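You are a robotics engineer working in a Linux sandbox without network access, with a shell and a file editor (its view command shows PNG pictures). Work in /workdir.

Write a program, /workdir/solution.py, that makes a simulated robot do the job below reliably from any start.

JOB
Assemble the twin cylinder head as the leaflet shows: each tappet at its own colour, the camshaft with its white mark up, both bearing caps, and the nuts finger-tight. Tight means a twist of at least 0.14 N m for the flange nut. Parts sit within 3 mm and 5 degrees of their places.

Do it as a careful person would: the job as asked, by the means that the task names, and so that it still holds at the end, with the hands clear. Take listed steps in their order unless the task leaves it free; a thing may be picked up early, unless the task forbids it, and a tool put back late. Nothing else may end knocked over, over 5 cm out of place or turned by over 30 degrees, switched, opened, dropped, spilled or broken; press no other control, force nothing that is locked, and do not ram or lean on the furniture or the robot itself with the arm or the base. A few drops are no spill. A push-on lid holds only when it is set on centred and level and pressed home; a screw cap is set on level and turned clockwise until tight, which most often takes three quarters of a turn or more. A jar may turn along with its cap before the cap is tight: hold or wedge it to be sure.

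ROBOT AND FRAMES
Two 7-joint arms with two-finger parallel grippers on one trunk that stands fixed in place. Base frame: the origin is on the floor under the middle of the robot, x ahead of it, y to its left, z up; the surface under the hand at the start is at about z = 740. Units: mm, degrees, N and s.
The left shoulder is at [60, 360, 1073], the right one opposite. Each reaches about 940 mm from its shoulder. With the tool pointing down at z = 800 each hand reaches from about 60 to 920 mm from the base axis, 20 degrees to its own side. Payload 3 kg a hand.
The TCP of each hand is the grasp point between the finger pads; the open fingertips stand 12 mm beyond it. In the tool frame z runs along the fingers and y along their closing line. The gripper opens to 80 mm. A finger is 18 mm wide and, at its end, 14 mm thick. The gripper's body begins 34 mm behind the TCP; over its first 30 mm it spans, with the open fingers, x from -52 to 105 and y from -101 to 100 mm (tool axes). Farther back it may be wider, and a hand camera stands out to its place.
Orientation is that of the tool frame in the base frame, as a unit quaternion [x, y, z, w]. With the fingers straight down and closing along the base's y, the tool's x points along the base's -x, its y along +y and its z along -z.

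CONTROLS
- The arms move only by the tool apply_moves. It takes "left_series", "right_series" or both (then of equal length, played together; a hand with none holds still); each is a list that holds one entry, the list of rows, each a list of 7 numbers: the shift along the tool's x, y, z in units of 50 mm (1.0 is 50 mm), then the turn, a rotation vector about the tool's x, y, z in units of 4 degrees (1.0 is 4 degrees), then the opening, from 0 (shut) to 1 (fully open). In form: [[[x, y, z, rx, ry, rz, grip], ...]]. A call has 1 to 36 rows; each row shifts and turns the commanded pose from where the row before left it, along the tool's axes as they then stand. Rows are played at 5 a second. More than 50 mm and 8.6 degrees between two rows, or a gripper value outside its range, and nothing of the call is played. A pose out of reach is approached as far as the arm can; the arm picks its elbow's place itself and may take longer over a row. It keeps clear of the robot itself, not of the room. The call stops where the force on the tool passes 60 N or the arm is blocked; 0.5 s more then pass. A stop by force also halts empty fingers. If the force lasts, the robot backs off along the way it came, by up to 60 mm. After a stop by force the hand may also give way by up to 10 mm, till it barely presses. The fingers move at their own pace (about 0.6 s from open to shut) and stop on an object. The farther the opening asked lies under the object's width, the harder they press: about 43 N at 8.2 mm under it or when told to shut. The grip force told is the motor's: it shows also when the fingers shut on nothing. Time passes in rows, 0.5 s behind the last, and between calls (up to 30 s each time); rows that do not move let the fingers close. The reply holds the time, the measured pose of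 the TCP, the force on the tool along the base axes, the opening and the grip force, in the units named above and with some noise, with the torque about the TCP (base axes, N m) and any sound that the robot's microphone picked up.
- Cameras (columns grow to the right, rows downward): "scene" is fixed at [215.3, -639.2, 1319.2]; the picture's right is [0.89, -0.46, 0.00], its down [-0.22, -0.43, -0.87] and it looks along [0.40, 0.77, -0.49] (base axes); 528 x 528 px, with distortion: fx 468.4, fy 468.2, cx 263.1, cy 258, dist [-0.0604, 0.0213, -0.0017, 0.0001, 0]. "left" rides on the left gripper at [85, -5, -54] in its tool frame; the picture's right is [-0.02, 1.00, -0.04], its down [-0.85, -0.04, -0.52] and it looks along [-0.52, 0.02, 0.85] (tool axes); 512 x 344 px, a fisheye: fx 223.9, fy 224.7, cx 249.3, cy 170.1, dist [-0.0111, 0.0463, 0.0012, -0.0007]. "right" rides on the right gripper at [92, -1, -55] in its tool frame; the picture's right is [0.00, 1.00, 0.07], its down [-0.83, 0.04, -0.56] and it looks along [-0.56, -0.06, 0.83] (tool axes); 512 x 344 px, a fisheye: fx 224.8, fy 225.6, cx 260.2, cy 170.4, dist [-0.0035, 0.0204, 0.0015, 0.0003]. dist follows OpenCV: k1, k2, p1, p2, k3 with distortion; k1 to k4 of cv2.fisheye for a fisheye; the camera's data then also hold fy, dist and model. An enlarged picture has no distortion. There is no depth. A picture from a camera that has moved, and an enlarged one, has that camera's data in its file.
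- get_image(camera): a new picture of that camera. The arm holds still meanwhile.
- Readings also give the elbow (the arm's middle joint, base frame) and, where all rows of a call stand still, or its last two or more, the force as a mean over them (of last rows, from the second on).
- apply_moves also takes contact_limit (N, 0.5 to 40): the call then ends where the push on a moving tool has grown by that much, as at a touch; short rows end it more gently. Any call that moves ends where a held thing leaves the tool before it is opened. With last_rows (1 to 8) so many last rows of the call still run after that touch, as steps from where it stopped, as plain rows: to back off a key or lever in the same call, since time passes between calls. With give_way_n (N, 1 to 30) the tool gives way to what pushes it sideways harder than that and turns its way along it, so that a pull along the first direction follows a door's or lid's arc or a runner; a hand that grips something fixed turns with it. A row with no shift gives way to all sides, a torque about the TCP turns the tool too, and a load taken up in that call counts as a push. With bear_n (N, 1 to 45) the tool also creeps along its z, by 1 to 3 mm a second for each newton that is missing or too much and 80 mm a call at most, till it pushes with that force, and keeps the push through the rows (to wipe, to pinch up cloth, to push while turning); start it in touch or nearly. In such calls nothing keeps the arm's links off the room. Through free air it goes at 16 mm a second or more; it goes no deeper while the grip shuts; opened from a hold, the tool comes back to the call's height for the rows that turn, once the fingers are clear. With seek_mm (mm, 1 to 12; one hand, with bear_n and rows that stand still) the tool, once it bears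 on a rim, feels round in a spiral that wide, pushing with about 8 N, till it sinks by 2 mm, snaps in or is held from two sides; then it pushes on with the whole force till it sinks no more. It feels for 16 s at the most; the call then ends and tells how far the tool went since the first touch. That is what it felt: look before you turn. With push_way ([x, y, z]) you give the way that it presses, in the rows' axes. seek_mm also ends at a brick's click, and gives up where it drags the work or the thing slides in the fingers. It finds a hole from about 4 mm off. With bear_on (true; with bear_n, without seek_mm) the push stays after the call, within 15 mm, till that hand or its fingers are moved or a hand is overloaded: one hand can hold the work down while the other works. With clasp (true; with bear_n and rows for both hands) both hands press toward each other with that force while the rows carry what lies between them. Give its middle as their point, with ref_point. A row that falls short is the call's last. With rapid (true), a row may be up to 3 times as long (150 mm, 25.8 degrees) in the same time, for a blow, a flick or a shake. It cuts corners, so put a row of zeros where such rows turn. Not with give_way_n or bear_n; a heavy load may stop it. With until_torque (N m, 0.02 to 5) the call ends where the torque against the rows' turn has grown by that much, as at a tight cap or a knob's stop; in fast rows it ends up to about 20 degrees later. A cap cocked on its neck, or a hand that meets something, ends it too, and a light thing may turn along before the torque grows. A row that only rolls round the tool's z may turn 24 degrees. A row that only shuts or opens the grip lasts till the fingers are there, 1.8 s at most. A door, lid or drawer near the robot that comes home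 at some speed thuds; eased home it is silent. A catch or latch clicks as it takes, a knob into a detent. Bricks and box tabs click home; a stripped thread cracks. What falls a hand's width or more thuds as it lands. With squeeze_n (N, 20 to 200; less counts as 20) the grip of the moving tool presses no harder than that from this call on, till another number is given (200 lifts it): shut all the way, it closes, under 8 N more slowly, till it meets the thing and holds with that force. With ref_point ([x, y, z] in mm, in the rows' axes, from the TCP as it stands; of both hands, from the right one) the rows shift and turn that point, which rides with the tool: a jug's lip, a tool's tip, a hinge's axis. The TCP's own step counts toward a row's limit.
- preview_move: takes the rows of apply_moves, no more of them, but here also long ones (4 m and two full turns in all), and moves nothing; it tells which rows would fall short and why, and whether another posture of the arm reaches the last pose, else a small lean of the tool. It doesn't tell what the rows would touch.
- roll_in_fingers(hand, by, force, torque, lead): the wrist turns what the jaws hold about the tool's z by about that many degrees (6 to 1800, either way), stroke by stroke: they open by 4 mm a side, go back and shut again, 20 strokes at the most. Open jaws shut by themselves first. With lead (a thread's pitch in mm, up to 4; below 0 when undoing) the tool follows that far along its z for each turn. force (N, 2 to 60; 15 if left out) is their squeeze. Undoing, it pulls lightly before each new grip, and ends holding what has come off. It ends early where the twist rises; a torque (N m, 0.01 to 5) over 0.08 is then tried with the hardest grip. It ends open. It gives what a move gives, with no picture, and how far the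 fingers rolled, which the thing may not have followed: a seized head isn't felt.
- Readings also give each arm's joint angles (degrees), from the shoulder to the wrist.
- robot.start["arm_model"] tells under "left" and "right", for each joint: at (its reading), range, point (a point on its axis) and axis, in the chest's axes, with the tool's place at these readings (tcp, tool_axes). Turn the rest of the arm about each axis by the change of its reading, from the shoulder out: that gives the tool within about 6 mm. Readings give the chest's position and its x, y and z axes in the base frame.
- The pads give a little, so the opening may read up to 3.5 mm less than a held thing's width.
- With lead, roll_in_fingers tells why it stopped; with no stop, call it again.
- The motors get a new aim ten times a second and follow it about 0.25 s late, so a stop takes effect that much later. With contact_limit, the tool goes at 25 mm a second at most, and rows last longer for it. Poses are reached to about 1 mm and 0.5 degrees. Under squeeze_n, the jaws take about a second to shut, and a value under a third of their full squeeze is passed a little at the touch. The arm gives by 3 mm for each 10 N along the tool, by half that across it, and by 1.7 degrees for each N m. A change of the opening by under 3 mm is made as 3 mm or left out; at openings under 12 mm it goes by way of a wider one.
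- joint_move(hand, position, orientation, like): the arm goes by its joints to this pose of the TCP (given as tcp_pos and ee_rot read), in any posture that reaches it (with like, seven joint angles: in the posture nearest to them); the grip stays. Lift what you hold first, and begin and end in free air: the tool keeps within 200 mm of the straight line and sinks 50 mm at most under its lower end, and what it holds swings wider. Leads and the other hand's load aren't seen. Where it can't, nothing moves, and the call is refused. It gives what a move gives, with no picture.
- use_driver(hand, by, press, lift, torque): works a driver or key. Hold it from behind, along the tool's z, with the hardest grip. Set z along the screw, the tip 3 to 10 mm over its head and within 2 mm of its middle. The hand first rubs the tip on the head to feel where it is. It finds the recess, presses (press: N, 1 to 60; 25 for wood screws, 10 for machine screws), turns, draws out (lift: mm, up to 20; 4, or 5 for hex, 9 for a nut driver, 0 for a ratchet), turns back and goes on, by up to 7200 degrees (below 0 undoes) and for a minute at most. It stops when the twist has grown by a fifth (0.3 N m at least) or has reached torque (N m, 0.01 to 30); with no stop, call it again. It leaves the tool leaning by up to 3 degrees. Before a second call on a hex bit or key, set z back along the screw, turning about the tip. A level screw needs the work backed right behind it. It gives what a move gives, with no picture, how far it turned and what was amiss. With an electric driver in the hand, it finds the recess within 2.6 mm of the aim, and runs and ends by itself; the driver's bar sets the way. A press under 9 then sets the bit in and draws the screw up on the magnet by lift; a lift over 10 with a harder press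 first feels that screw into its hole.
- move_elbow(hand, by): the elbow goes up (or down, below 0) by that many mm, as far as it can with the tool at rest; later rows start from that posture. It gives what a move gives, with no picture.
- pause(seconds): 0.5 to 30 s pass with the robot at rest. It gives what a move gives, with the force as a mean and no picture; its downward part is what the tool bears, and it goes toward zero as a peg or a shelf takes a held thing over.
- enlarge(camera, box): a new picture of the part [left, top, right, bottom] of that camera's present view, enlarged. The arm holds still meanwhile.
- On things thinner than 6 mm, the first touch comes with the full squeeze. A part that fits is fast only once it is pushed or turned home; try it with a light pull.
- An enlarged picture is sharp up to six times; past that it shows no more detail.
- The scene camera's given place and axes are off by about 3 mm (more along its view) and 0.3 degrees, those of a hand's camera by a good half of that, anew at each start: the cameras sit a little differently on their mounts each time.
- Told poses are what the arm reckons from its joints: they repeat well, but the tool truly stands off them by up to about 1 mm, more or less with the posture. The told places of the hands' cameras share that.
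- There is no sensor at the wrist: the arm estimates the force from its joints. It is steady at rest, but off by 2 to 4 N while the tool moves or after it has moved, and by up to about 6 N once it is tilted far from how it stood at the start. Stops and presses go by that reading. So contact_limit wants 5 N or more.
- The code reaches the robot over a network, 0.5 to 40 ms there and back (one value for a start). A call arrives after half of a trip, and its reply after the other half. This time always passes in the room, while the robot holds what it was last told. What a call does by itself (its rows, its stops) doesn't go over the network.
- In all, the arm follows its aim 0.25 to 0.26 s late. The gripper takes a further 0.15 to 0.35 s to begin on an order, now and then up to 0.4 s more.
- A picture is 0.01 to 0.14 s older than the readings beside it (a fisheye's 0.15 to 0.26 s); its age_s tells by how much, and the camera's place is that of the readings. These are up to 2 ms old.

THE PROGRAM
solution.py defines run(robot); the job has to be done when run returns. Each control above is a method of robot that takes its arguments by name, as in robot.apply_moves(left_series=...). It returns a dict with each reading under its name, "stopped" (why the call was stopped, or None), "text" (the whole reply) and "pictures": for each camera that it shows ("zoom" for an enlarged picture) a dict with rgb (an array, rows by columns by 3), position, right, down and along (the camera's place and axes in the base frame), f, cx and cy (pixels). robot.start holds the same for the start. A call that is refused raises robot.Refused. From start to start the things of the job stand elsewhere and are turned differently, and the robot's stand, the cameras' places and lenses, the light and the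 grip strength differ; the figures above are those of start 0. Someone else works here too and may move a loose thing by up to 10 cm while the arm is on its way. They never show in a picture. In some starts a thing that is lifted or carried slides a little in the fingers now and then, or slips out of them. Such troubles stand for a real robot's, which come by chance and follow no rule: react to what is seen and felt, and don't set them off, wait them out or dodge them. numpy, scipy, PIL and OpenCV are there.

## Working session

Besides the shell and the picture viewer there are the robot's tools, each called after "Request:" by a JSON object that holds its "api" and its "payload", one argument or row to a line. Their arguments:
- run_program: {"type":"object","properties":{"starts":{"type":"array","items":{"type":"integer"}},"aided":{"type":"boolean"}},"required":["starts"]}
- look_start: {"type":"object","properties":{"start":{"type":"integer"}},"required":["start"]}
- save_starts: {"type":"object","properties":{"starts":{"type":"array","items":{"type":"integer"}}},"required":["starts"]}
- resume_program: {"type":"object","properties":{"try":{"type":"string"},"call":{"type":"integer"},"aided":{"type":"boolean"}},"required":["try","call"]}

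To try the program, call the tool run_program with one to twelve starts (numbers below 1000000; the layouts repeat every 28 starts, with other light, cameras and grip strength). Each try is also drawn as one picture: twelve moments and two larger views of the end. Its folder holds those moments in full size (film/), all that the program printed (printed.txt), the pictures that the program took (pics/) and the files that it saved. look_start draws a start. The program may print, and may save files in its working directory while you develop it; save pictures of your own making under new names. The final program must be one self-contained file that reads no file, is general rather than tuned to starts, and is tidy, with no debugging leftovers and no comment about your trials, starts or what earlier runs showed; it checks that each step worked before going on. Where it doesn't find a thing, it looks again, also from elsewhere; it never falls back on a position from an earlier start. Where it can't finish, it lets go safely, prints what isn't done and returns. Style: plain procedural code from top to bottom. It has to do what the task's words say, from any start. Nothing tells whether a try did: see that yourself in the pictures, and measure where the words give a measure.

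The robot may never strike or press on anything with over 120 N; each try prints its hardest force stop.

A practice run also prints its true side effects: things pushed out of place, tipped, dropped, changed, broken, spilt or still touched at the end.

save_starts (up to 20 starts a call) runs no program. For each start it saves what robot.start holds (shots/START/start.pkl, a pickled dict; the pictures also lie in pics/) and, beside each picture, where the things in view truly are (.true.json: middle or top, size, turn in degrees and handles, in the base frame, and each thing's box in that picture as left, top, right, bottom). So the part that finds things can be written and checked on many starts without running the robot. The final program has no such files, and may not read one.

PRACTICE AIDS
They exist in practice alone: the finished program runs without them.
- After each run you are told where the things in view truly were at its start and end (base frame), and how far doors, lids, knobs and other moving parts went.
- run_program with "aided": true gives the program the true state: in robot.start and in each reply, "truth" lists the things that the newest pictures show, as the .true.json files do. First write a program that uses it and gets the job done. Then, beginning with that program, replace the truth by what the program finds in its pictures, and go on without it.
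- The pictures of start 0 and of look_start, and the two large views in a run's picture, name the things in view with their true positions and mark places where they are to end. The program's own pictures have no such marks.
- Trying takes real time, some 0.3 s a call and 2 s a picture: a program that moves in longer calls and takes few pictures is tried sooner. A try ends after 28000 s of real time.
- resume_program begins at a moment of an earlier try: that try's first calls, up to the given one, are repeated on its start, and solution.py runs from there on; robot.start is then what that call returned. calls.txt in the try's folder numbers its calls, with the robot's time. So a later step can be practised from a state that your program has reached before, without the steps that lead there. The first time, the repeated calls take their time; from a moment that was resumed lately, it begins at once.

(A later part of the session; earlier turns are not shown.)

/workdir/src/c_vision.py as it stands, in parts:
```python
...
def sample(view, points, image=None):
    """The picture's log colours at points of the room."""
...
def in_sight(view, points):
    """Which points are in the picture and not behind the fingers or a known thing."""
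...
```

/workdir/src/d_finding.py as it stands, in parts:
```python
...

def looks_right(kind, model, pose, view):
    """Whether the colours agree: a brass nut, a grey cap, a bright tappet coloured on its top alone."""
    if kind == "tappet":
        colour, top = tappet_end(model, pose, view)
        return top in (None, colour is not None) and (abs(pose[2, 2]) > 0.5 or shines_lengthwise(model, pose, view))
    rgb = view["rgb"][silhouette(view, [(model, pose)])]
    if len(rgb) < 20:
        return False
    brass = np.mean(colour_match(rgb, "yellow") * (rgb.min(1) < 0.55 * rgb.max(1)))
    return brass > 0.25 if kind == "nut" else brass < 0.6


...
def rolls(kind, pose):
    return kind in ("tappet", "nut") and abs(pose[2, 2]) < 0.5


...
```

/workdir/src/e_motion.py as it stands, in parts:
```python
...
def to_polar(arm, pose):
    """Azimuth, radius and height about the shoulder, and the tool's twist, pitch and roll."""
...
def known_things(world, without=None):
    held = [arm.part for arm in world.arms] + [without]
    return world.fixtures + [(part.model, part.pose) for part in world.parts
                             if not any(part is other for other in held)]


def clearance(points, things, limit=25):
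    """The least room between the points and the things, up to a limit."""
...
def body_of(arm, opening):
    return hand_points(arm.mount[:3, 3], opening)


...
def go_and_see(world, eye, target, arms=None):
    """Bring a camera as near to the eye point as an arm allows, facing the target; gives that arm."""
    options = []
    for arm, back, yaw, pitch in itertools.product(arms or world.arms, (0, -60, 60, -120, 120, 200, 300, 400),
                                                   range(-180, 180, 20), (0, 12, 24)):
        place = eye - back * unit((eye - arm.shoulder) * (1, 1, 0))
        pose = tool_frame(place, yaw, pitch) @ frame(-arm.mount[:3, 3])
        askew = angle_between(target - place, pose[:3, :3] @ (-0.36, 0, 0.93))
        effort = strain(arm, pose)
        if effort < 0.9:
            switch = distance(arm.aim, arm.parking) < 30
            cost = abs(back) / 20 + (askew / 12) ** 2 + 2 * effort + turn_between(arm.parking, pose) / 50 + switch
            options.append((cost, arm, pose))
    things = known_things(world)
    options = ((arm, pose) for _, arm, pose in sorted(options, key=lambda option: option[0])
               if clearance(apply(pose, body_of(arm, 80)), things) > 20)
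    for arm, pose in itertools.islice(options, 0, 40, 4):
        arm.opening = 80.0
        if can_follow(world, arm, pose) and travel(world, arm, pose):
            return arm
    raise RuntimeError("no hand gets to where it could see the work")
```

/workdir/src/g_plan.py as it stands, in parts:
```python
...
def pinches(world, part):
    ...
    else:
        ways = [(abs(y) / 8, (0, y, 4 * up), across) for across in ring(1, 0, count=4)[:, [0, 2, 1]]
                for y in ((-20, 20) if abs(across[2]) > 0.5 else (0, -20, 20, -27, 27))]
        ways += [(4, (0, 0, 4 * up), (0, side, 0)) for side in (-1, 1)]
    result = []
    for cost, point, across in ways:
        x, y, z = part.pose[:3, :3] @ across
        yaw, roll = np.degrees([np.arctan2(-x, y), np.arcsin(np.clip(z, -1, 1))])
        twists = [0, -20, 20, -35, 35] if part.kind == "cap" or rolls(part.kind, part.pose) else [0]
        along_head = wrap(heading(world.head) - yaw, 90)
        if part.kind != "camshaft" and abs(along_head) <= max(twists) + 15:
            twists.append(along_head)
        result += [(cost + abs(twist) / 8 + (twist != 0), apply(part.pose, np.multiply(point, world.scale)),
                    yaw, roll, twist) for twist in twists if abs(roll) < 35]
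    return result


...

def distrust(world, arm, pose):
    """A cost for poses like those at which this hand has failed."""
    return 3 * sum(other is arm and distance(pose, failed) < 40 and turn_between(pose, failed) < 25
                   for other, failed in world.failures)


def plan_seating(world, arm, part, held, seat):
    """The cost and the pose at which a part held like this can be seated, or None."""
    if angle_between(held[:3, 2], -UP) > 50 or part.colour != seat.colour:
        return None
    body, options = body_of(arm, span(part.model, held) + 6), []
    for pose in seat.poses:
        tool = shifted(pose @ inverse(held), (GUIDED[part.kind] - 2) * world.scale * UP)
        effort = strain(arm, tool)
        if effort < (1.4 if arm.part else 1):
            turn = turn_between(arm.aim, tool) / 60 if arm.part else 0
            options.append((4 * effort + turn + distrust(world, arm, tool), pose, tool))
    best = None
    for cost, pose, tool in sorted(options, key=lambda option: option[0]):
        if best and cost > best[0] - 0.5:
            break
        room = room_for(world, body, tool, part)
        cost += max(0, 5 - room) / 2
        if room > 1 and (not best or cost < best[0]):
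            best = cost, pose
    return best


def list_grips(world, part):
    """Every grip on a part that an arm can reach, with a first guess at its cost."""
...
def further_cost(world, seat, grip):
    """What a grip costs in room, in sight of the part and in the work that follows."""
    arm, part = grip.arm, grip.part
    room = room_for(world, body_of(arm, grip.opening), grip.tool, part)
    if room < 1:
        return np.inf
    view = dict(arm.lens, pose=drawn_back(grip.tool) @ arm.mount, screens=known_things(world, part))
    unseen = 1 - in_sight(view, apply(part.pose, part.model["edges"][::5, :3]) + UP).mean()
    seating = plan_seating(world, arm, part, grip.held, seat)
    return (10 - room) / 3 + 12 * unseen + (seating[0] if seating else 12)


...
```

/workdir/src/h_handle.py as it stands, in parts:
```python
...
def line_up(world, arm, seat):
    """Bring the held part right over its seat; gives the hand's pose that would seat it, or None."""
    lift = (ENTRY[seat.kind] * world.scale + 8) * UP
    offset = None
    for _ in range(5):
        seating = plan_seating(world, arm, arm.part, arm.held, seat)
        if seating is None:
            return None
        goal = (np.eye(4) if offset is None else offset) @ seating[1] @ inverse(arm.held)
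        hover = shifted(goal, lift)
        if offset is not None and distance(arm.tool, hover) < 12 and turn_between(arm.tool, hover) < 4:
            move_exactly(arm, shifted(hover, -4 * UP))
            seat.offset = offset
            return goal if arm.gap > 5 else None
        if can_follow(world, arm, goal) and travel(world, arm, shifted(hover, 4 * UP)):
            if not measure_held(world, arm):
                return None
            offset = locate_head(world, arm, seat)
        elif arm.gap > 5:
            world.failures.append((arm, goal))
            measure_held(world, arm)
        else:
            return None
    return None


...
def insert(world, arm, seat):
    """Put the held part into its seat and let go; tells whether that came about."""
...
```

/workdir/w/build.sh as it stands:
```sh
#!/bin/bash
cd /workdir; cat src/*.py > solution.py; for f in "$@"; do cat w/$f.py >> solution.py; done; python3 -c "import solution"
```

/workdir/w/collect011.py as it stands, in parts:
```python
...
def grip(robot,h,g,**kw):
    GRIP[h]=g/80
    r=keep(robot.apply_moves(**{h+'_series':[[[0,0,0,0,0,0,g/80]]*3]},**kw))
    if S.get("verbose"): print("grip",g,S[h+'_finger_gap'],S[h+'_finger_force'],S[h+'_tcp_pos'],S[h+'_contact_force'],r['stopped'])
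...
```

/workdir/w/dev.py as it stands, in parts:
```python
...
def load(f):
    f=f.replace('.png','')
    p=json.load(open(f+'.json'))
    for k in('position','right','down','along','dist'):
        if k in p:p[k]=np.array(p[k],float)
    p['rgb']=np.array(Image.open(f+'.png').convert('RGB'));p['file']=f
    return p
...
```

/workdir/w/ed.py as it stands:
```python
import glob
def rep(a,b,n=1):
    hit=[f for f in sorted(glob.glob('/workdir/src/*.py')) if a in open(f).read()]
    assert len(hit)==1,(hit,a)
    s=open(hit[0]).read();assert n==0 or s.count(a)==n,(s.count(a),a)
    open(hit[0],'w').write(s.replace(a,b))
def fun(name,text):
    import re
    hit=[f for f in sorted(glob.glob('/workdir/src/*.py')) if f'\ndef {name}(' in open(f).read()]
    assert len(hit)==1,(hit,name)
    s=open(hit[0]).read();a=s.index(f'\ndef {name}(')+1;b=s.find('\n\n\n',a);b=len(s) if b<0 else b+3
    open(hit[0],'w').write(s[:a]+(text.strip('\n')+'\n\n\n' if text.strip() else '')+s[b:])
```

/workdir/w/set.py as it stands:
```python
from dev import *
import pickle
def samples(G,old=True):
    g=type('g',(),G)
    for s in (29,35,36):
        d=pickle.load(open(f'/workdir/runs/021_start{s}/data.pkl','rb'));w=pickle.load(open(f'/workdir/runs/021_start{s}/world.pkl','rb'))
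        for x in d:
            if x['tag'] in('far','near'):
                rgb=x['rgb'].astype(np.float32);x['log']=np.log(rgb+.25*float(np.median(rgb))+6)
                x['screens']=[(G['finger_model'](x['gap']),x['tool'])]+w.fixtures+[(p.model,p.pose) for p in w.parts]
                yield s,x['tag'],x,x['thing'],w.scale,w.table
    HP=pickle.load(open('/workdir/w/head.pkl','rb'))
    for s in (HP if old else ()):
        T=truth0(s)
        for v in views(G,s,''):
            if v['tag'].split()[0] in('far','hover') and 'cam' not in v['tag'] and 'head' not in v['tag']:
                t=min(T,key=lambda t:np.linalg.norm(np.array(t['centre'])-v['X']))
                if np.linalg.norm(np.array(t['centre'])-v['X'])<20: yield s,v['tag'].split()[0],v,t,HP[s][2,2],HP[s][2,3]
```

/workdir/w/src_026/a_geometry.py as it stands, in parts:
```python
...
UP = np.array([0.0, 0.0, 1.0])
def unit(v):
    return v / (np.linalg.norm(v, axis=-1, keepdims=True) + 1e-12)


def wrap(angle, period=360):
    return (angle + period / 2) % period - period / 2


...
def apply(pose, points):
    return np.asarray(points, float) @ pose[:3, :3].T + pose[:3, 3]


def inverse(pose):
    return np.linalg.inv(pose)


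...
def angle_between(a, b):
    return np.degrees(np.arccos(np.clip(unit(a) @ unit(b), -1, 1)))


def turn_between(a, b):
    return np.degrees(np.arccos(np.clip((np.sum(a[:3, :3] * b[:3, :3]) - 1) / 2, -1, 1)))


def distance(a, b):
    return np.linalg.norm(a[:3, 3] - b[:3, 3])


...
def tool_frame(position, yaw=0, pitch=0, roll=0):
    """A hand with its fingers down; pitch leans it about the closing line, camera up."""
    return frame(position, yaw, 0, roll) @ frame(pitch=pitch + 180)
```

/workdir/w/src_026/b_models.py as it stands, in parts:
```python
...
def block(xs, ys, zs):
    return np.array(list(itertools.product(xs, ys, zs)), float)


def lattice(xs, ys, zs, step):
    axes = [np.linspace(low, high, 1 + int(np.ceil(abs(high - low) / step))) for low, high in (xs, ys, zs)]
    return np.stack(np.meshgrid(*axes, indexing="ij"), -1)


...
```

```bash
cd /workdir && cat w/t31.py | head -40; cat w/t30.py; cat w/debug.py; grep -n "room_for" src/*.py | cut -c1-170
```

```text
from t27 import *
S=pickle.load(open('shots/0/start.pkl','rb'));print(np.array(S['arm_model']['right']['axis'][5]))
def wrist(arm,pose):
    W=pose[:3,3]-207*pose[:3,2];f=unit((W-arm.shoulder)*(1,1,0))-.9*UP;a=unit(np.cross(f,pose[:3,2]))
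    return W+88*np.cross(a,pose[:3,2])-np.outer((0,40,80),a)
for run,P in(('116',tool_frame((696,-169,825),157.5,34)),('113',tool_frame((831.6,238.5,796),-166.8,24))):
    w=pickle.load(open(f'runs/028_start{run}/world.pkl','rb'));W=wrist(w.arms[0],P)
    print(W,clearance(W,known_things(w),200))
w=pickle.load(open(f'runs/028_start96/world.pkl','rb'));w.failures=[];a=w.arms[0]
p=[p for p in w.parts if p.pose[2,3]>830][0];seat=w.seats[0]
G_=sorted(((g.cost+further_cost(w,seat,g),i,g) for i,g in enumerate(list_grips(w,p))))
for c,_,g in G_[:6]: print(c,g.arm.hand,to_polar(g.arm,g.tool),strain(g.arm,g.tool))
g=G_[0][2];way,_=route(w,a,g.tool);print(np.round([strain(a,q) for q in way],2).tolist(),[int(q[2,3]) for q in way])
from t27 import *
import time
for f in sorted(glob.glob('w/p_*.pkl')):
    s,t,P=pickle.load(open(f,'rb'));w=pickle.load(open(f'runs/027_start{s}/world.pkl','rb'));w.failures=[];t0=time.time()
    kind=t['name'].split()[-1];p=SimpleNamespace(kind=kind,model=w.models[kind],pose=P,seated=False,colour=None);w.parts.append(p)
    seat=[q for q in w.seats if q.kind==kind][0];p.colour=seat.colour
    best=None;n=0
    for g in sorted(list_grips(w,p),key=lambda g:g.cost):
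        if best and g.cost>best[0]: break
        c=g.cost+further_cost(w,seat,g);n+=1
        if np.isfinite(c) and (not best or c<best[0]): best=(c,g)
    l=(apply(inverse(w.head),P[:3,3])/w.scale).round()
    if best: g=best[1];print(f[4:-4],kind,l,t['tilt'],'c%.0f'%best[0],'room %.1f'%room_for(w,body_of(g.arm,g.opening),g.tool,p),to_polar(g.arm,g.tool)[4:].round(),'%.0fs'%(time.time()-t0))
    else:
        def room(g):
            pts=apply(g.tool,body_of(g.arm,g.opening));return min(clearance(pts,known_things(w,p),5),pts[:,2].min()-w.table)
        g=max(list_grips(w,p),key=room);B=body_of(g.arm,g.opening);pts=apply(g.tool,B);r=room(g)
        idx=np.arange(len(B))
        while len(idx)>1:
            h=idx[:len(idx)//2];idx=h if min(clearance(pts[h],known_things(w,p),5),pts[h,2].min()-w.table)<=r+1e-6 else idx[len(idx)//2:]
        print(f[4:-4],kind,l,t['tilt'],'NONE %.1f'%r,to_polar(g.arm,g.tool)[4:].round(),'hand',B[idx[0]].round(),'head',(apply(inverse(w.head),pts[idx[0]])/w.scale).round())


# ================================================================ development wrappers
import time as _time, pickle as _pickle, os as _os, traceback as _tb
from PIL import Image as _Image
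np.set_printoptions(precision=2, suppress=True, linewidth=200)
_D = dict(n=0, calls=0, t=0, truth=[], world=None, depth=0, pics=0, t0=_time.time(), reply={}, events=[])
def _log(*a):
    with open('debug.txt', 'a') as f: print('%4d %5.0f' % (_D['calls'], _D['t']), '  ' * _D['depth'], *a, file=f)
def _fmt(x):
    if isinstance(x, np.ndarray) and x.shape == (4, 4):
        return 'P(%s y%.1f t%.1f)' % (x[:3, 3].round(1), np.degrees(np.arctan2(-x[0,1],x[1,1])), angle_between(x[:3, 2], UP))
    if isinstance(x, np.ndarray): return str(x.round(2)) if x.size < 8 else 'arr'
    if isinstance(x, SimpleNamespace):
        if hasattr(x, 'arms'): _D['world'] = x; return ''
        if hasattr(x, 'hand'): return x.hand
        if hasattr(x, 'poses'): return 'seat' + (str(x.poses[0][:3, 3].round(1)) if _D['depth'] == 0 else '')
        if hasattr(x, 'checked'): return '%s %s w%.1f c%.1f' % (x.arm.hand, _fmt(x.tool), x.opening, x.cost)
        return '{' + ' '.join(_fmt(v) for k, v in vars(x).items() if k not in ('model','views')) + '}'
    if isinstance(x, dict): return ''
    if isinstance(x, (list, tuple)): return '(' + ','.join(_fmt(v) for v in x[:4]) + ')'
    if isinstance(x, (float, np.floating)): return '%.2f' % x
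    return str(x)
def _trace(name, pre=True):
    if name not in globals(): return
    f = globals()[name]
    def g(*a, **k):
        s = name + ' ' + ' '.join(_fmt(v) for v in a) + ''.join(' %s=%s' % (n, _fmt(v)) for n, v in k.items()); t = _time.process_time()
        if pre: _log(s)
        _D['depth'] += 1
        try: r = f(*a, **k)
        finally: _D['depth'] -= 1
        if name == 'locate_head': _log('  head off', apply(r, a[2].poses[0][:3, 3]) - a[2].poses[0][:3, 3], Rotation.from_matrix(r[:3, :3]).as_rotvec(degrees=True), [round(b[2], 2) for b in _last[-1]['best'].values()]); return r
        _log(('<' + name) if pre else s, '->', _fmt(r), '[%.1fs]' % (_time.process_time() - t) if _time.process_time() - t > 1 else '')
        if name in _EVENT and (r is None or r is False): _D['events'].append('%s@%d' % (name, _D['calls']))
        return r
    globals()[name] = g
_EVENT = ('pick', 'sits_well', 'tighten', 'travel', 'line_up', 'lower_in', 'look_again', 'measure_held')
for _n in ('inspect align_camshaft measure_head survey go_and_see install pick insert set_down tighten line_up lower_in sits_well search_head press_home').split(): _trace(_n)
for _n in ('find_head find_leaflet identify fit_camshaft find_long_thing travel look_again measure_held locate_head forget seat_error plan_grip').split(): _trace(_n, False)
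_fit = fit; _picture = picture; _last = []
def picture(*a, **k):
    _flush()
    v = _picture(*a, **k); v['id'] = _D['calls']; v['best'] = {}; _last.append(v)
    if _D.get('keep'): _pickle.dump({k: x for k, x in v.items() if k in ('f','fy','cx','cy','pose','tool','fisheye')} | dict(truth=_D['truth'], gap=a[1].gap), open('v%04d.pkl' % v['id'], 'wb'))
    return v
def fit(model, pose, views, *a, **k):
    r = _fit(model, pose, views, *a, **k)
    for v in views:
        key = len(model['edges'])
        if 'best' in v and r[1] >= v['best'].get(key, (0, 0, 0.2))[2]: v['best'][key] = (model, r[0], r[1], v['pose'], list(v['screens']))
    return r
_note = note
def note(arm, reply, resync=False):
    aim = arm.aim; r = _note(arm, reply, resync)
    if not r and not reply['stopped'] and not resync: _log('  ! short', arm.hand, (arm.tool - aim)[:3, 3], round(turn_between(arm.tool, aim), 1), reply[arm.hand + '_joint angles'], reply['text'].split('chest axes')[-1].split('\n')[1:])
    return r
_sf = set_fingers
def set_fingers(arm, o):
    _sf(arm, o)
    if o == 0: _log('  shut', arm.gap)
_refit = refit
def refit(part, pose, views, slack, axes=np.eye(3)):
    r = _refit(part, pose, views, slack, axes); b = views[0].get('best', {}).get(len(part.model['edges']), (0, 0, 0))[2]
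    _log('  refit', part.kind, '%.2f' % b, None if r is None else ((r - pose)[:3, 3] @ axes, Rotation.from_matrix(r[:3, :3] @ pose[:3, :3].T).as_rotvec(degrees=True) @ axes).__repr__().replace('array', '').replace(' ', ''))
    return r
def _flush(keep=3):
    while len(_last) > keep:
        v = _last.pop(0); im = np.ascontiguousarray(v['rgb']).copy()
        for j, (m, T, s, P, sc) in enumerate(v['best'].values()):
            w = dict(v, pose=P, screens=sc); c = [(0, 255, 0), (255, 0, 255), (0, 255, 255)][j % 3]
            for u in project(w, visible_edges(m, T, w)[0]): cv2.circle(im, (int(u[0] * 8), int(u[1] * 8)), 7, c, -1, cv2.LINE_AA, 3)
            cv2.putText(im, '%.2f' % s, (70 + 60 * j, 18), 0, .6, c, 2)
        cv2.putText(im, '%d' % v['id'], (2, 18), 0, .6, (255, 255, 0), 2)
        _Image.fromarray(im).save('o%04d.jpg' % v['id'], quality=80)
class _Robot:
    def __init__(self, r): self._r = r
    def __getattr__(self, n):
        x = getattr(self._r, n)
        if n in ('start', 'Refused'): return x
        def g(**k):
            if n == 'apply_moves' and '_hook' in globals(): _hook(self._r, k)
            r = x(**k); _D['calls'] += 1; _D['t'] = r.get('time_s', _D['t']); _D['truth'] = r.get('truth', _D['truth'])
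            h = k.get('hand') or ('left' if 'left_series' in k else 'right')
            if n == 'preview_move':
                if any('fall short' in q for q in r): _log('  preview:', r['text'][:230].replace('\n', ' '))
            elif n not in ('enlarge', 'get_image') and (r['stopped'] or n != 'apply_moves' or (len(k) > 1 and k.get('contact_limit') != 9)):
                _log('  *', n, {a: b for a, b in k.items() if 'series' not in a}, r[h + '_tcp_pos'], 'F', r[h + '_contact_force'], 'gap', r[h + '_finger_gap'], r['text'].split('chest axes')[-1].split('\n')[1:])
            elif 'heard' in r['text']: _log('  * heard', r['text'].split('heard')[1][:60])
            return r
        return g
_run = run
def run(robot):
    try: _run(_Robot(robot))
    except Exception as e: print(''.join(_tb.format_exception(e)[-2:])[-300:]); _log(_tb.format_exc())
    finally:
        _flush(0); w = _D['world']
        if w is not None and hasattr(w, 'head'):
            if _D['truth']:
                T = [t for c in ('scene', 'left', 'right') for t in robot.get_image(camera=c).get('truth', [])]
                T = {(t['name'], tuple(t['centre'])): t for t in _D['truth'] + T if t['name'] != 'leaflet'}; E = {}
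                for t in T.values():
                    kind = t['name'].split()[-1]; c = np.array(t['centre'])
                    P = [apply(s.poses[0], (-14 * w.scale * (kind == 'camshaft'), 0, 0)) for s in w.seats if s.kind == kind and (s.colour or '') in t['name']]
                    if P: E.setdefault(kind, []).append((min(np.linalg.norm(p - c) for p in P), t['tilt']))
                print('TRUE', *['%s%d %.1f/%d' % (k[:3], len(e), *np.max(e, 0)) for k, e in E.items()])
            _log('head', _fmt(w.head), w.scale, [_fmt(p) for _, p in w.fixtures[1:]])
            for p in w.parts: _log(_fmt(p), (apply(inverse(w.head), p.pose[:3, 3]) / w.scale).round(1))
            _Image.fromarray((w.bare[::-1, ::-1] * 255).astype(np.uint8)).save('bare.png')
            for a in w.arms: a.robot = None; a.lens = {k: v for k, v in a.lens.items() if k != 'log'}
            w.bare_head = [{k: x for k, x in v.items() if k not in ('log', 'best')} for v in w.bare_head]
            _pickle.dump(w, open('world.pkl', 'wb'))
        print('real %.0f cpu %.0f' % (_time.time() - _D['t0'], _time.process_time()), *_D['events'])
src/e_motion.py:146:def room_for(world, points, pose, without=None, limit=10):
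src/e_motion.py:161:        while room_for(world, body, at_height(from_polar(arm, stop), z), limit=20) < 18:
src/e_motion.py:180:    clear = list(itertools.takewhile(lambda pose: room_for(world, body, pose) > 9, down))
src/g_plan.py:96:        room = room_for(world, body, tool, part)
src/g_plan.py:130:    room = room_for(world, body_of(arm, grip.opening), grip.tool, part)
src/h_handle.py:115:             if room_for(world, body, tool) > 3
src/h_handle.py:168:    lift = next((lift for lift in lifts if room_for(world, body, shifted(goal, lift * UP)) > margin), lifts[-1])
```

```bash
cd /workdir && cp -r src w/src_028 && cat > w/e1.py <<'EOF'
import sys; sys.path.insert(0,'w')
from ed import *
fun('strain','''
def wrist_points(arm, pose):
    """The middle of the wrist, then more points inside its housing and the forearm."""
    behind = pose[:3, 3] - 207 * pose[:3, 2]
    forearm = unit(unit((behind - arm.shoulder) * (1, 1, 0)) - 0.9 * UP)
    outward = unit(forearm - pose[:3, 2] * (forearm @ pose[:3, 2]))
    axes = np.array([outward, np.cross(outward, pose[:3, 2]), forearm])
    return behind - block((88,), (0, 40, 80), (0, 60, 120)) @ axes


def strain(arm, pose):
    """0 where the arm stands at ease, 1 and more where it cannot reach."""
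    x, y, _ = pose[:3, 3] - 207 * pose[:3, 2] - arm.shoulder
    twist = wrap(np.degrees(np.arctan2(-pose[0, 1], pose[1, 1]) - np.arctan2(y, x)) - arm.twist)
    wrist = wrist_points(arm, pose)[0] - arm.shoulder
    nearest = np.linalg.norm(np.r_[wrist[:2], max(wrist[2], 0)])
    return max(0.0, (np.linalg.norm(wrist) - 630) / 75, (290 - nearest) / 60, (abs(twist) - 110) / 42)
''')
fun('room_for','''
def room_for(world, arm, points, pose, without=None, limit=10):
    """The room that the wrist and these points of the hand have at a pose; none if they reach the table."""
    for cloud, radius in ((apply(pose, points), 0), (wrist_points(arm, pose), 62)):
        if cloud[:, 2].min() - radius < world.table + 1:
            return 0
        limit = clearance(cloud, known_things(world, without), limit + radius) - radius
    return limit
''')
import re
for f in ('e_motion','g_plan','h_handle'):
    s=open(f'src/{f}.py').read(); s=re.sub(r'room_for\(world, body','room_for(world, arm, body',s); open(f'src/{f}.py','w').write(s)
rep('''    things = known_things(world)
    options = ((arm, pose)''','''    options = ((arm, pose)''')
rep("if clearance(apply(pose, body_of(arm, 80)), things) > 20)","if room_for(world, arm, body_of(arm, 80), pose, limit=25) > 20)")
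fun('distrust','''
def distrust(world, arm, pose):
    """A cost for poses like those at which this hand has failed."""
    count = sum(other is arm and distance(pose, failed) < 40 and turn_between(pose, failed) < 25
                for other, failed in world.failures)
    return (0, 3, 10, 40, np.inf)[min(count, 4)]
''')
rep('''        twists = [0, -20, 20, -35, 35] if part.kind == "cap" or rolls(part.kind, part.pose) else [0]
''','''        turns_into_line = part.kind == "cap" or part.kind != "camshaft" and abs(up) < 0.85
        twists = [0, -20, 20, -35, 35] if turns_into_line else [0]
''')
rep('''    best = None
    for cost, pose, tool in sorted(options, key=lambda option: option[0]):
        if best and cost > best[0] - 0.5:
            break
''','''    best = np.inf, None
    for cost, pose, tool in sorted(options, key=lambda option: option[0]):
        if cost >= best[0] - 0.5:
            break
''')
rep('''        if room > 1 and (not best or cost < best[0]):
''','''        if room > 1 and cost < best[0]:
''')
rep('''    """The cost and the pose at which a part held like this can be seated, or None."""
    if angle_between(held[:3, 2], -UP) > 50 or part.colour != seat.colour:
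        return None
''','''    """The cost of seating a part that is held like this, and its pose there, or None if it cannot be done."""
    if angle_between(held[:3, 2], -UP) > 50 or part.colour != seat.colour:
        return np.inf, None
''')
rep('''    seating = plan_seating(world, arm, part, grip.held, seat)
    return (10 - room) / 3 + 12 * unseen + (seating[0] if seating else 12)
''','''    cost, seated = plan_seating(world, arm, part, grip.held, seat)
    return (10 - room) / 3 + 12 * unseen + (12 if seated is None else cost)
''')
rep('''        seating = plan_seating(world, arm, arm.part, arm.held, seat)
        if seating is None:
            return None
        goal = (np.eye(4) if offset is None else offset) @ seating[1] @ inverse(arm.held)
''','''        _, seated = plan_seating(world, arm, arm.part, arm.held, seat)
        if seated is None:
            return None
        goal = (np.eye(4) if offset is None else offset) @ seated @ inverse(arm.held)
''')
rep('''def looks_right(kind, model, pose, view):
    """Whether the colours agree: a brass nut, a grey cap, a bright tappet coloured on its top alone."""
''','''def shows_proper_face(model, pose, view):
    """Whether a cap shows the even top or the shaded arch that this pose turns to the camera."""
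    facing = unit(view["pose"][:3, 3] - pose[:3, 3]) @ pose[:3, 2]
    face = np.sign(facing) * model["corners"][:, 2].max()
    points = apply(pose, lattice((-5, 5), (-17, 17), (face, face), 2)[:, :, 0])
    if abs(facing) < 0.55 or not in_sight(view, points.reshape(-1, 3)).all():
        return True
    light = np.median(sample(view, points).mean(2), 0)
    return (abs(light[2:] - light[:-2]).max() > 0.3) == (facing < 0)


def looks_right(kind, model, pose, view):
    """Whether the colours agree: a brass nut, a grey cap, a bright tappet coloured on its top alone."""
''')
rep('''    return brass > 0.25 if kind == "nut" else brass < 0.6
''','''    return brass > 0.25 if kind == "nut" else brass < 0.6 and shows_proper_face(model, pose, view)
''')
EOF
python3 w/e1.py && w/build.sh && cat w/t27.py w/t23.py && sed -n 1,200p src/c_vision.py | grep -n "^def " 
```

```text
from set import *
G=src();globals().update(G)
np.set_printoptions(precision=1,suppress=True,linewidth=200)
def revive(v,screens=()):
    v=dict(v);rgb=np.asarray(v['rgb'],np.float32);v['log']=np.log(rgb+0.25*float(np.median(rgb))+6)
    v['fingers']=[(finger_model(80),v['tool'])];v['screens']=v['fingers']+list(screens);return v
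def lost(s): return pickle.load(open(f'runs/027_start{s}/lost.pkl','rb'))
def cases(L):
    C={}
    for V in L['views']:
        for t,v in V['close']:
            key=next((k for k in C if np.linalg.norm(np.array(k)-t['centre'])<8),tuple(t['centre']))
            C.setdefault(key,(t,[]))[1].append(revive(v,L['known']))
    return list(C.values())
if __name__=='__main__':
    from PIL import Image
    tiles=[]
    for s in range(84,96):
        L=lost(s)
        for t,vs in cases(L):
            c=np.array(t['centre']);l=apply(inverse(L['head']),c)/L['scale']
            vis=[in_sight(v,c+np.array([[0,0,5.]]))[0] for v in vs]
            print(len(tiles),s,t['name'],l.round(),t['tilt'],np.array(vis)*1)
            v=vs[int(np.argmax(vis))];u=project(v,c)
            im=cv2.resize(cv2.getRectSubPix(np.ascontiguousarray(v['rgb']),(360,360),tuple(map(float,u))),(200,200),interpolation=cv2.INTER_AREA)
            cv2.putText(im,str(len(tiles)),(2,16),0,.6,(255,255,0),2);tiles.append(im)
    while len(tiles)%8: tiles.append(tiles[0]*0)
    Image.fromarray(np.vstack([np.hstack(tiles[i:i+8]) for i in range(0,len(tiles),8)])).save('w/m.png')
from set import *
import os
G=src();globals().update(G);ims=[]
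def view_of(run,n):
    w=pickle.load(open(f'runs/{run}/world.pkl','rb'))
    ids=sorted(int(os.path.basename(f)[1:5]) for f in glob.glob(f'runs/{run}/o[0-9]*.jpg'));P=sorted(glob.glob(f'runs/{run}/pics/*zoom.png'))[-len(ids):]
    v=make_view(load(P[ids.index(n)]));v['screens']=w.fixtures;return w,v
if __name__=='__main__':
  for run,n,c in(('025_start33',313,(452,-238)),('025_start33',327,(447,-247)),('025_start33',283,(730,638)),('025_start38',448,(1201,-270)),('024_start36',75,(655,222)),('019_start3',270,(678,-257)),('019_start3',274,(679,-257)),('019_start3',279,(675,-251)),('019_start3',54,(708,-124)),('019_start3',253,(705,-122))):
    w,v=view_of(run,n);r=identify({k:w.models[k] for k in('tappet','cap','nut')},v,np.r_[c,w.table],30);print(n,r and (r[0],r[1][:3,3],angle_between(r[1][:3,2],UP).round()))
4:def make_view(picture):
16:def project(view, points):
28:def on_level(view, pixels, z):
36:def level_under(view, z):
41:def in_picture(view, points, border=2):
47:def sample(view, points, image=None):
56:def pixel_size(view, point):
62:def hidden(model, points, eye, margin=0.0):
76:def in_sight(view, points):
85:def visible_edges(model, pose, view, screened=True):
108:def edge_peaks(model, pose, view, reach):
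135:def fit(model, pose, views, slack, reaches=(3, 1.5), axes=np.eye(3), pivot=None):
171:def scan(model, poses, view, cell, radius, ignored=None):
```

```bash
cd /workdir && sed -i 's/room_for(w,body_of/room_for(w,g.arm,body_of/' w/t30.py && cat > w/t33.py <<'EOF'
from t27 import *
for run,P in(('116',tool_frame((696,-169,825),157.5,34)),('113',tool_frame((831.6,238.5,796),-166.8,24))):
    w=pickle.load(open(f'runs/028_start{run}/world.pkl','rb'));print(room_for(w,w.arms[0],np.zeros((1,3)),P,limit=30), clearance(wrist_points(w.arms[0],P),known_things(w),200))
for s in (96,112):
  w=pickle.load(open(f'runs/028_start{s}/world.pkl','rb'));F=w.failures;w.failures=[];a=w.arms[0]
  print(s,[(x.hand,round(strain(x,p),2)) for x,p in F[-3:]])
  for p in [p for p in w.parts if p.pose[2,3]>w.table+70 and not p.seated]:
    seat=[q for q in w.seats if not q.done][0]
    G_=sorted(((g.cost+further_cost(w,seat,g),i,g) for i,g in enumerate(list_grips(w,p))))
    print(p.kind,len(G_),sum(np.isfinite(c) for c,_,_ in G_))
    for c,_,g in G_[:4]: print(c,g.arm.hand,to_polar(g.arm,g.tool),strain(g.arm,g.tool))
EOF
python3 w/t33.py; cat w/t22.py | head -30; (time python3 w/t30.py) 2>&1 | cut -c1-120
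```

```text
-6.420503684322071 55.57949631567793
-10.31472056099716 51.68527943900284
96 [('left', np.float64(0.89)), ('left', np.float64(0.89)), ('left', np.float64(0.89))]
tappet 3192 47
53.92727562499089 right [ 38.8 730.3 857.   24.6 -24.   24.2] 0.0
55.11084624185813 left [-24.9 626.2 856.7 -91.7  34.  -24.2] 0.0
55.11084624185813 right [  38.8  728.9  856.7 -155.4   34.   -24.2] 0.0
55.8317630506087 right [ 38.8 730.3 857.   24.6 -24.   24.2] 0.0
112 []
from set import *
from multiprocessing import Pool
G=src();globals().update(G);cv2.setNumThreads(1)
M0=dict(tappet=tappet_model(),cap=cap_model(),nut=nut_model())
S=[x for x in samples(G,'old' in sys.argv) if sys.argv[1] in x[3]['name'] or sys.argv[1]=='all']
def one(i):
    s,tag,v,t,sc,tab=S[i];models={k:scaled(m,sc) for k,m in M0.items()}
    return identify(models,v,np.r_[np.array(t['centre'][:2])+(5,-4),tab],30 if tag=='far' else 10)
if __name__=='__main__':
    for (s,tag,v,t,sc,tab),r in zip(S,Pool(2).map(one,range(len(S)))):
        if not(r and r[0] in t['name'] and np.linalg.norm(r[1][:3,3]-t['centre'])<4.5 and abs(angle_between(r[1][:3,2],UP)-t['tilt'])<20): print(s,tag,t['name'],t['tilt'],r and (r[0],r[1][:3,3]-t['centre'],r[1][2,2]))
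    print(len(S))
    import os
    w=pickle.load(open('runs/024_start36/world.pkl','rb'))
    ids=sorted(int(os.path.basename(f)[1:5]) for f in glob.glob('runs/024_start36/o0*.jpg'));P=sorted(glob.glob('runs/024_start36/pics/*zoom.png'))[-len(ids):]
    for n,c in((75,(655,222)),(78,(631,405)),(84,(631,405)),(129,(491,412)),(135,(491,412))):
        v=make_view(load(P[ids.index(n)]));v['screens']=w.fixtures;r=identify({'tappet':w.models['tappet']},v,np.r_[c,w.table],10);print(n,r and r[1][:3,2:].T.ravel())
84_0 nut [ 73. -43.  82.] 96 NONE -2.5 [34. -6.] hand [-9. 20. -2.] head [ 92. -57.  86.]
84_1 nut [  2. -39.  83.] 0 c12 room 2.3 [24.  1.] 2s
84_2 nut [128. -78.  12.] 180 c61 room 1.4 [34.  0.] 2s
85_0 tappet [-67.  13. 107.] 0 c5 room 4.0 [-0. -1.] 1s
85_1 tappet [-43. -33.  95.] 143 c52 room 4.6 [34. 12.] 7s
86_1 nut [133. -38.  15.] 0 c36 room 3.1 [49. -3.] 2s
87_0 nut [141.  16.  11.] 96 NONE -0.7 [-30.  -5.] hand [114.  22. -43.] head [279.   6.  -1.]
87_1 nut [146. -41.  13.] 0 c18 room 3.1 [42. -0.] 2s
87_2 nut [126. -74.  15.] 93 c59 room 2.1 [24. -3.] 3s
88_1 tappet [-31. -39.  90.] 90 c46 room 3.8 [24. -1.] 10s
88_2 tappet [ 34.  -2. 106.] 0 c2 room 10.0 [-0. -0.] 1s
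89_0 nut [-13. -60.  96.] 0 c3 room 3.5 [-0.  1.] 0s
89_1 nut [ 49. -97.   6.] 96 NONE -3.4 [24.  7.] hand [  5. -15.  12.] head [ 34. -98.   6.]
90_1 nut [-63.  35.  83.] 0 NONE -1.9 [34. -1.] hand [-9. 25.  5.] head [-80.  57.  85.]
91_0 nut [137.  24.  11.] 0 c18 room 1.0 [-30.   1.] 1s
91_1 nut [62. 29. 82.] 0 NONE -5.6 [12. -0.] hand [ 10. -30. -13.] head [ 90.  29. 106.]
92_0 tappet [-113.  -58.  102.] 0 c3 room 4.6 [-0.  0.] 0s
92_1 tappet [21. 38. 92.] 90 c31 room 1.1 [-30.  -0.] 4s
92_3 tappet [ -9. -36.  92.] 90 c48 room 6.3 [34.  0.] 8s
93_0 cap [133. -20.  17.] 0 c19 room 1.8 [49.  0.] 5s
93_1 nut [-70.  35.  82.] 93 NONE -4.8 [-24.   1.] hand [  0.  96. -34.] head [ 23.  -3. 126.]
93_3 nut [127. -75.  13.] 0 c8 room 2.4 [24. -1.] 0s
94_0 tappet [-37. -37.  91.] 0 c7 room 2.7 [12. -2.] 1s
94_1 tappet [  4.  -0. 106.] 0 c2 room 10.0 [-0. -1.] 0s
94_2 tappet [-42.  36.  90.] 0 c7 room 2.0 [12.  1.] 1s
95_0 nut [-14. -45.  83.] 0 NONE -0.2 [-12.  -0.] hand [ 9. 10.  9.] head [-25. -55.  87.]
95_1 nut [141. -13.  19.] 0 c16 room 1.6 [49. -2.] 1s
95_3 nut [168. -27.   8.] 96 c55 room 6.8 [-12.  -8.] 1s

real	1m28.973s
user	1m28.806s
sys	0m0.066s
```

```bash
cd /workdir && (time python3 w/t22.py cap) 2>&1 | cut -c1-150 | tail -22; w/build.sh quick debug x4
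```

```text
19
75 None
78 [  0.54   0.84   0.01 633.67 405.06 757.31]
84 [  0.54   0.84   0.01 633.57 404.89 757.  ]
129 [  0.49   0.87  -0.02 494.16 410.58 757.43]
135 [  0.5    0.87   0.01 494.29 412.64 757.41]

real	0m16.058s
user	0m28.780s
sys	0m0.224s
```

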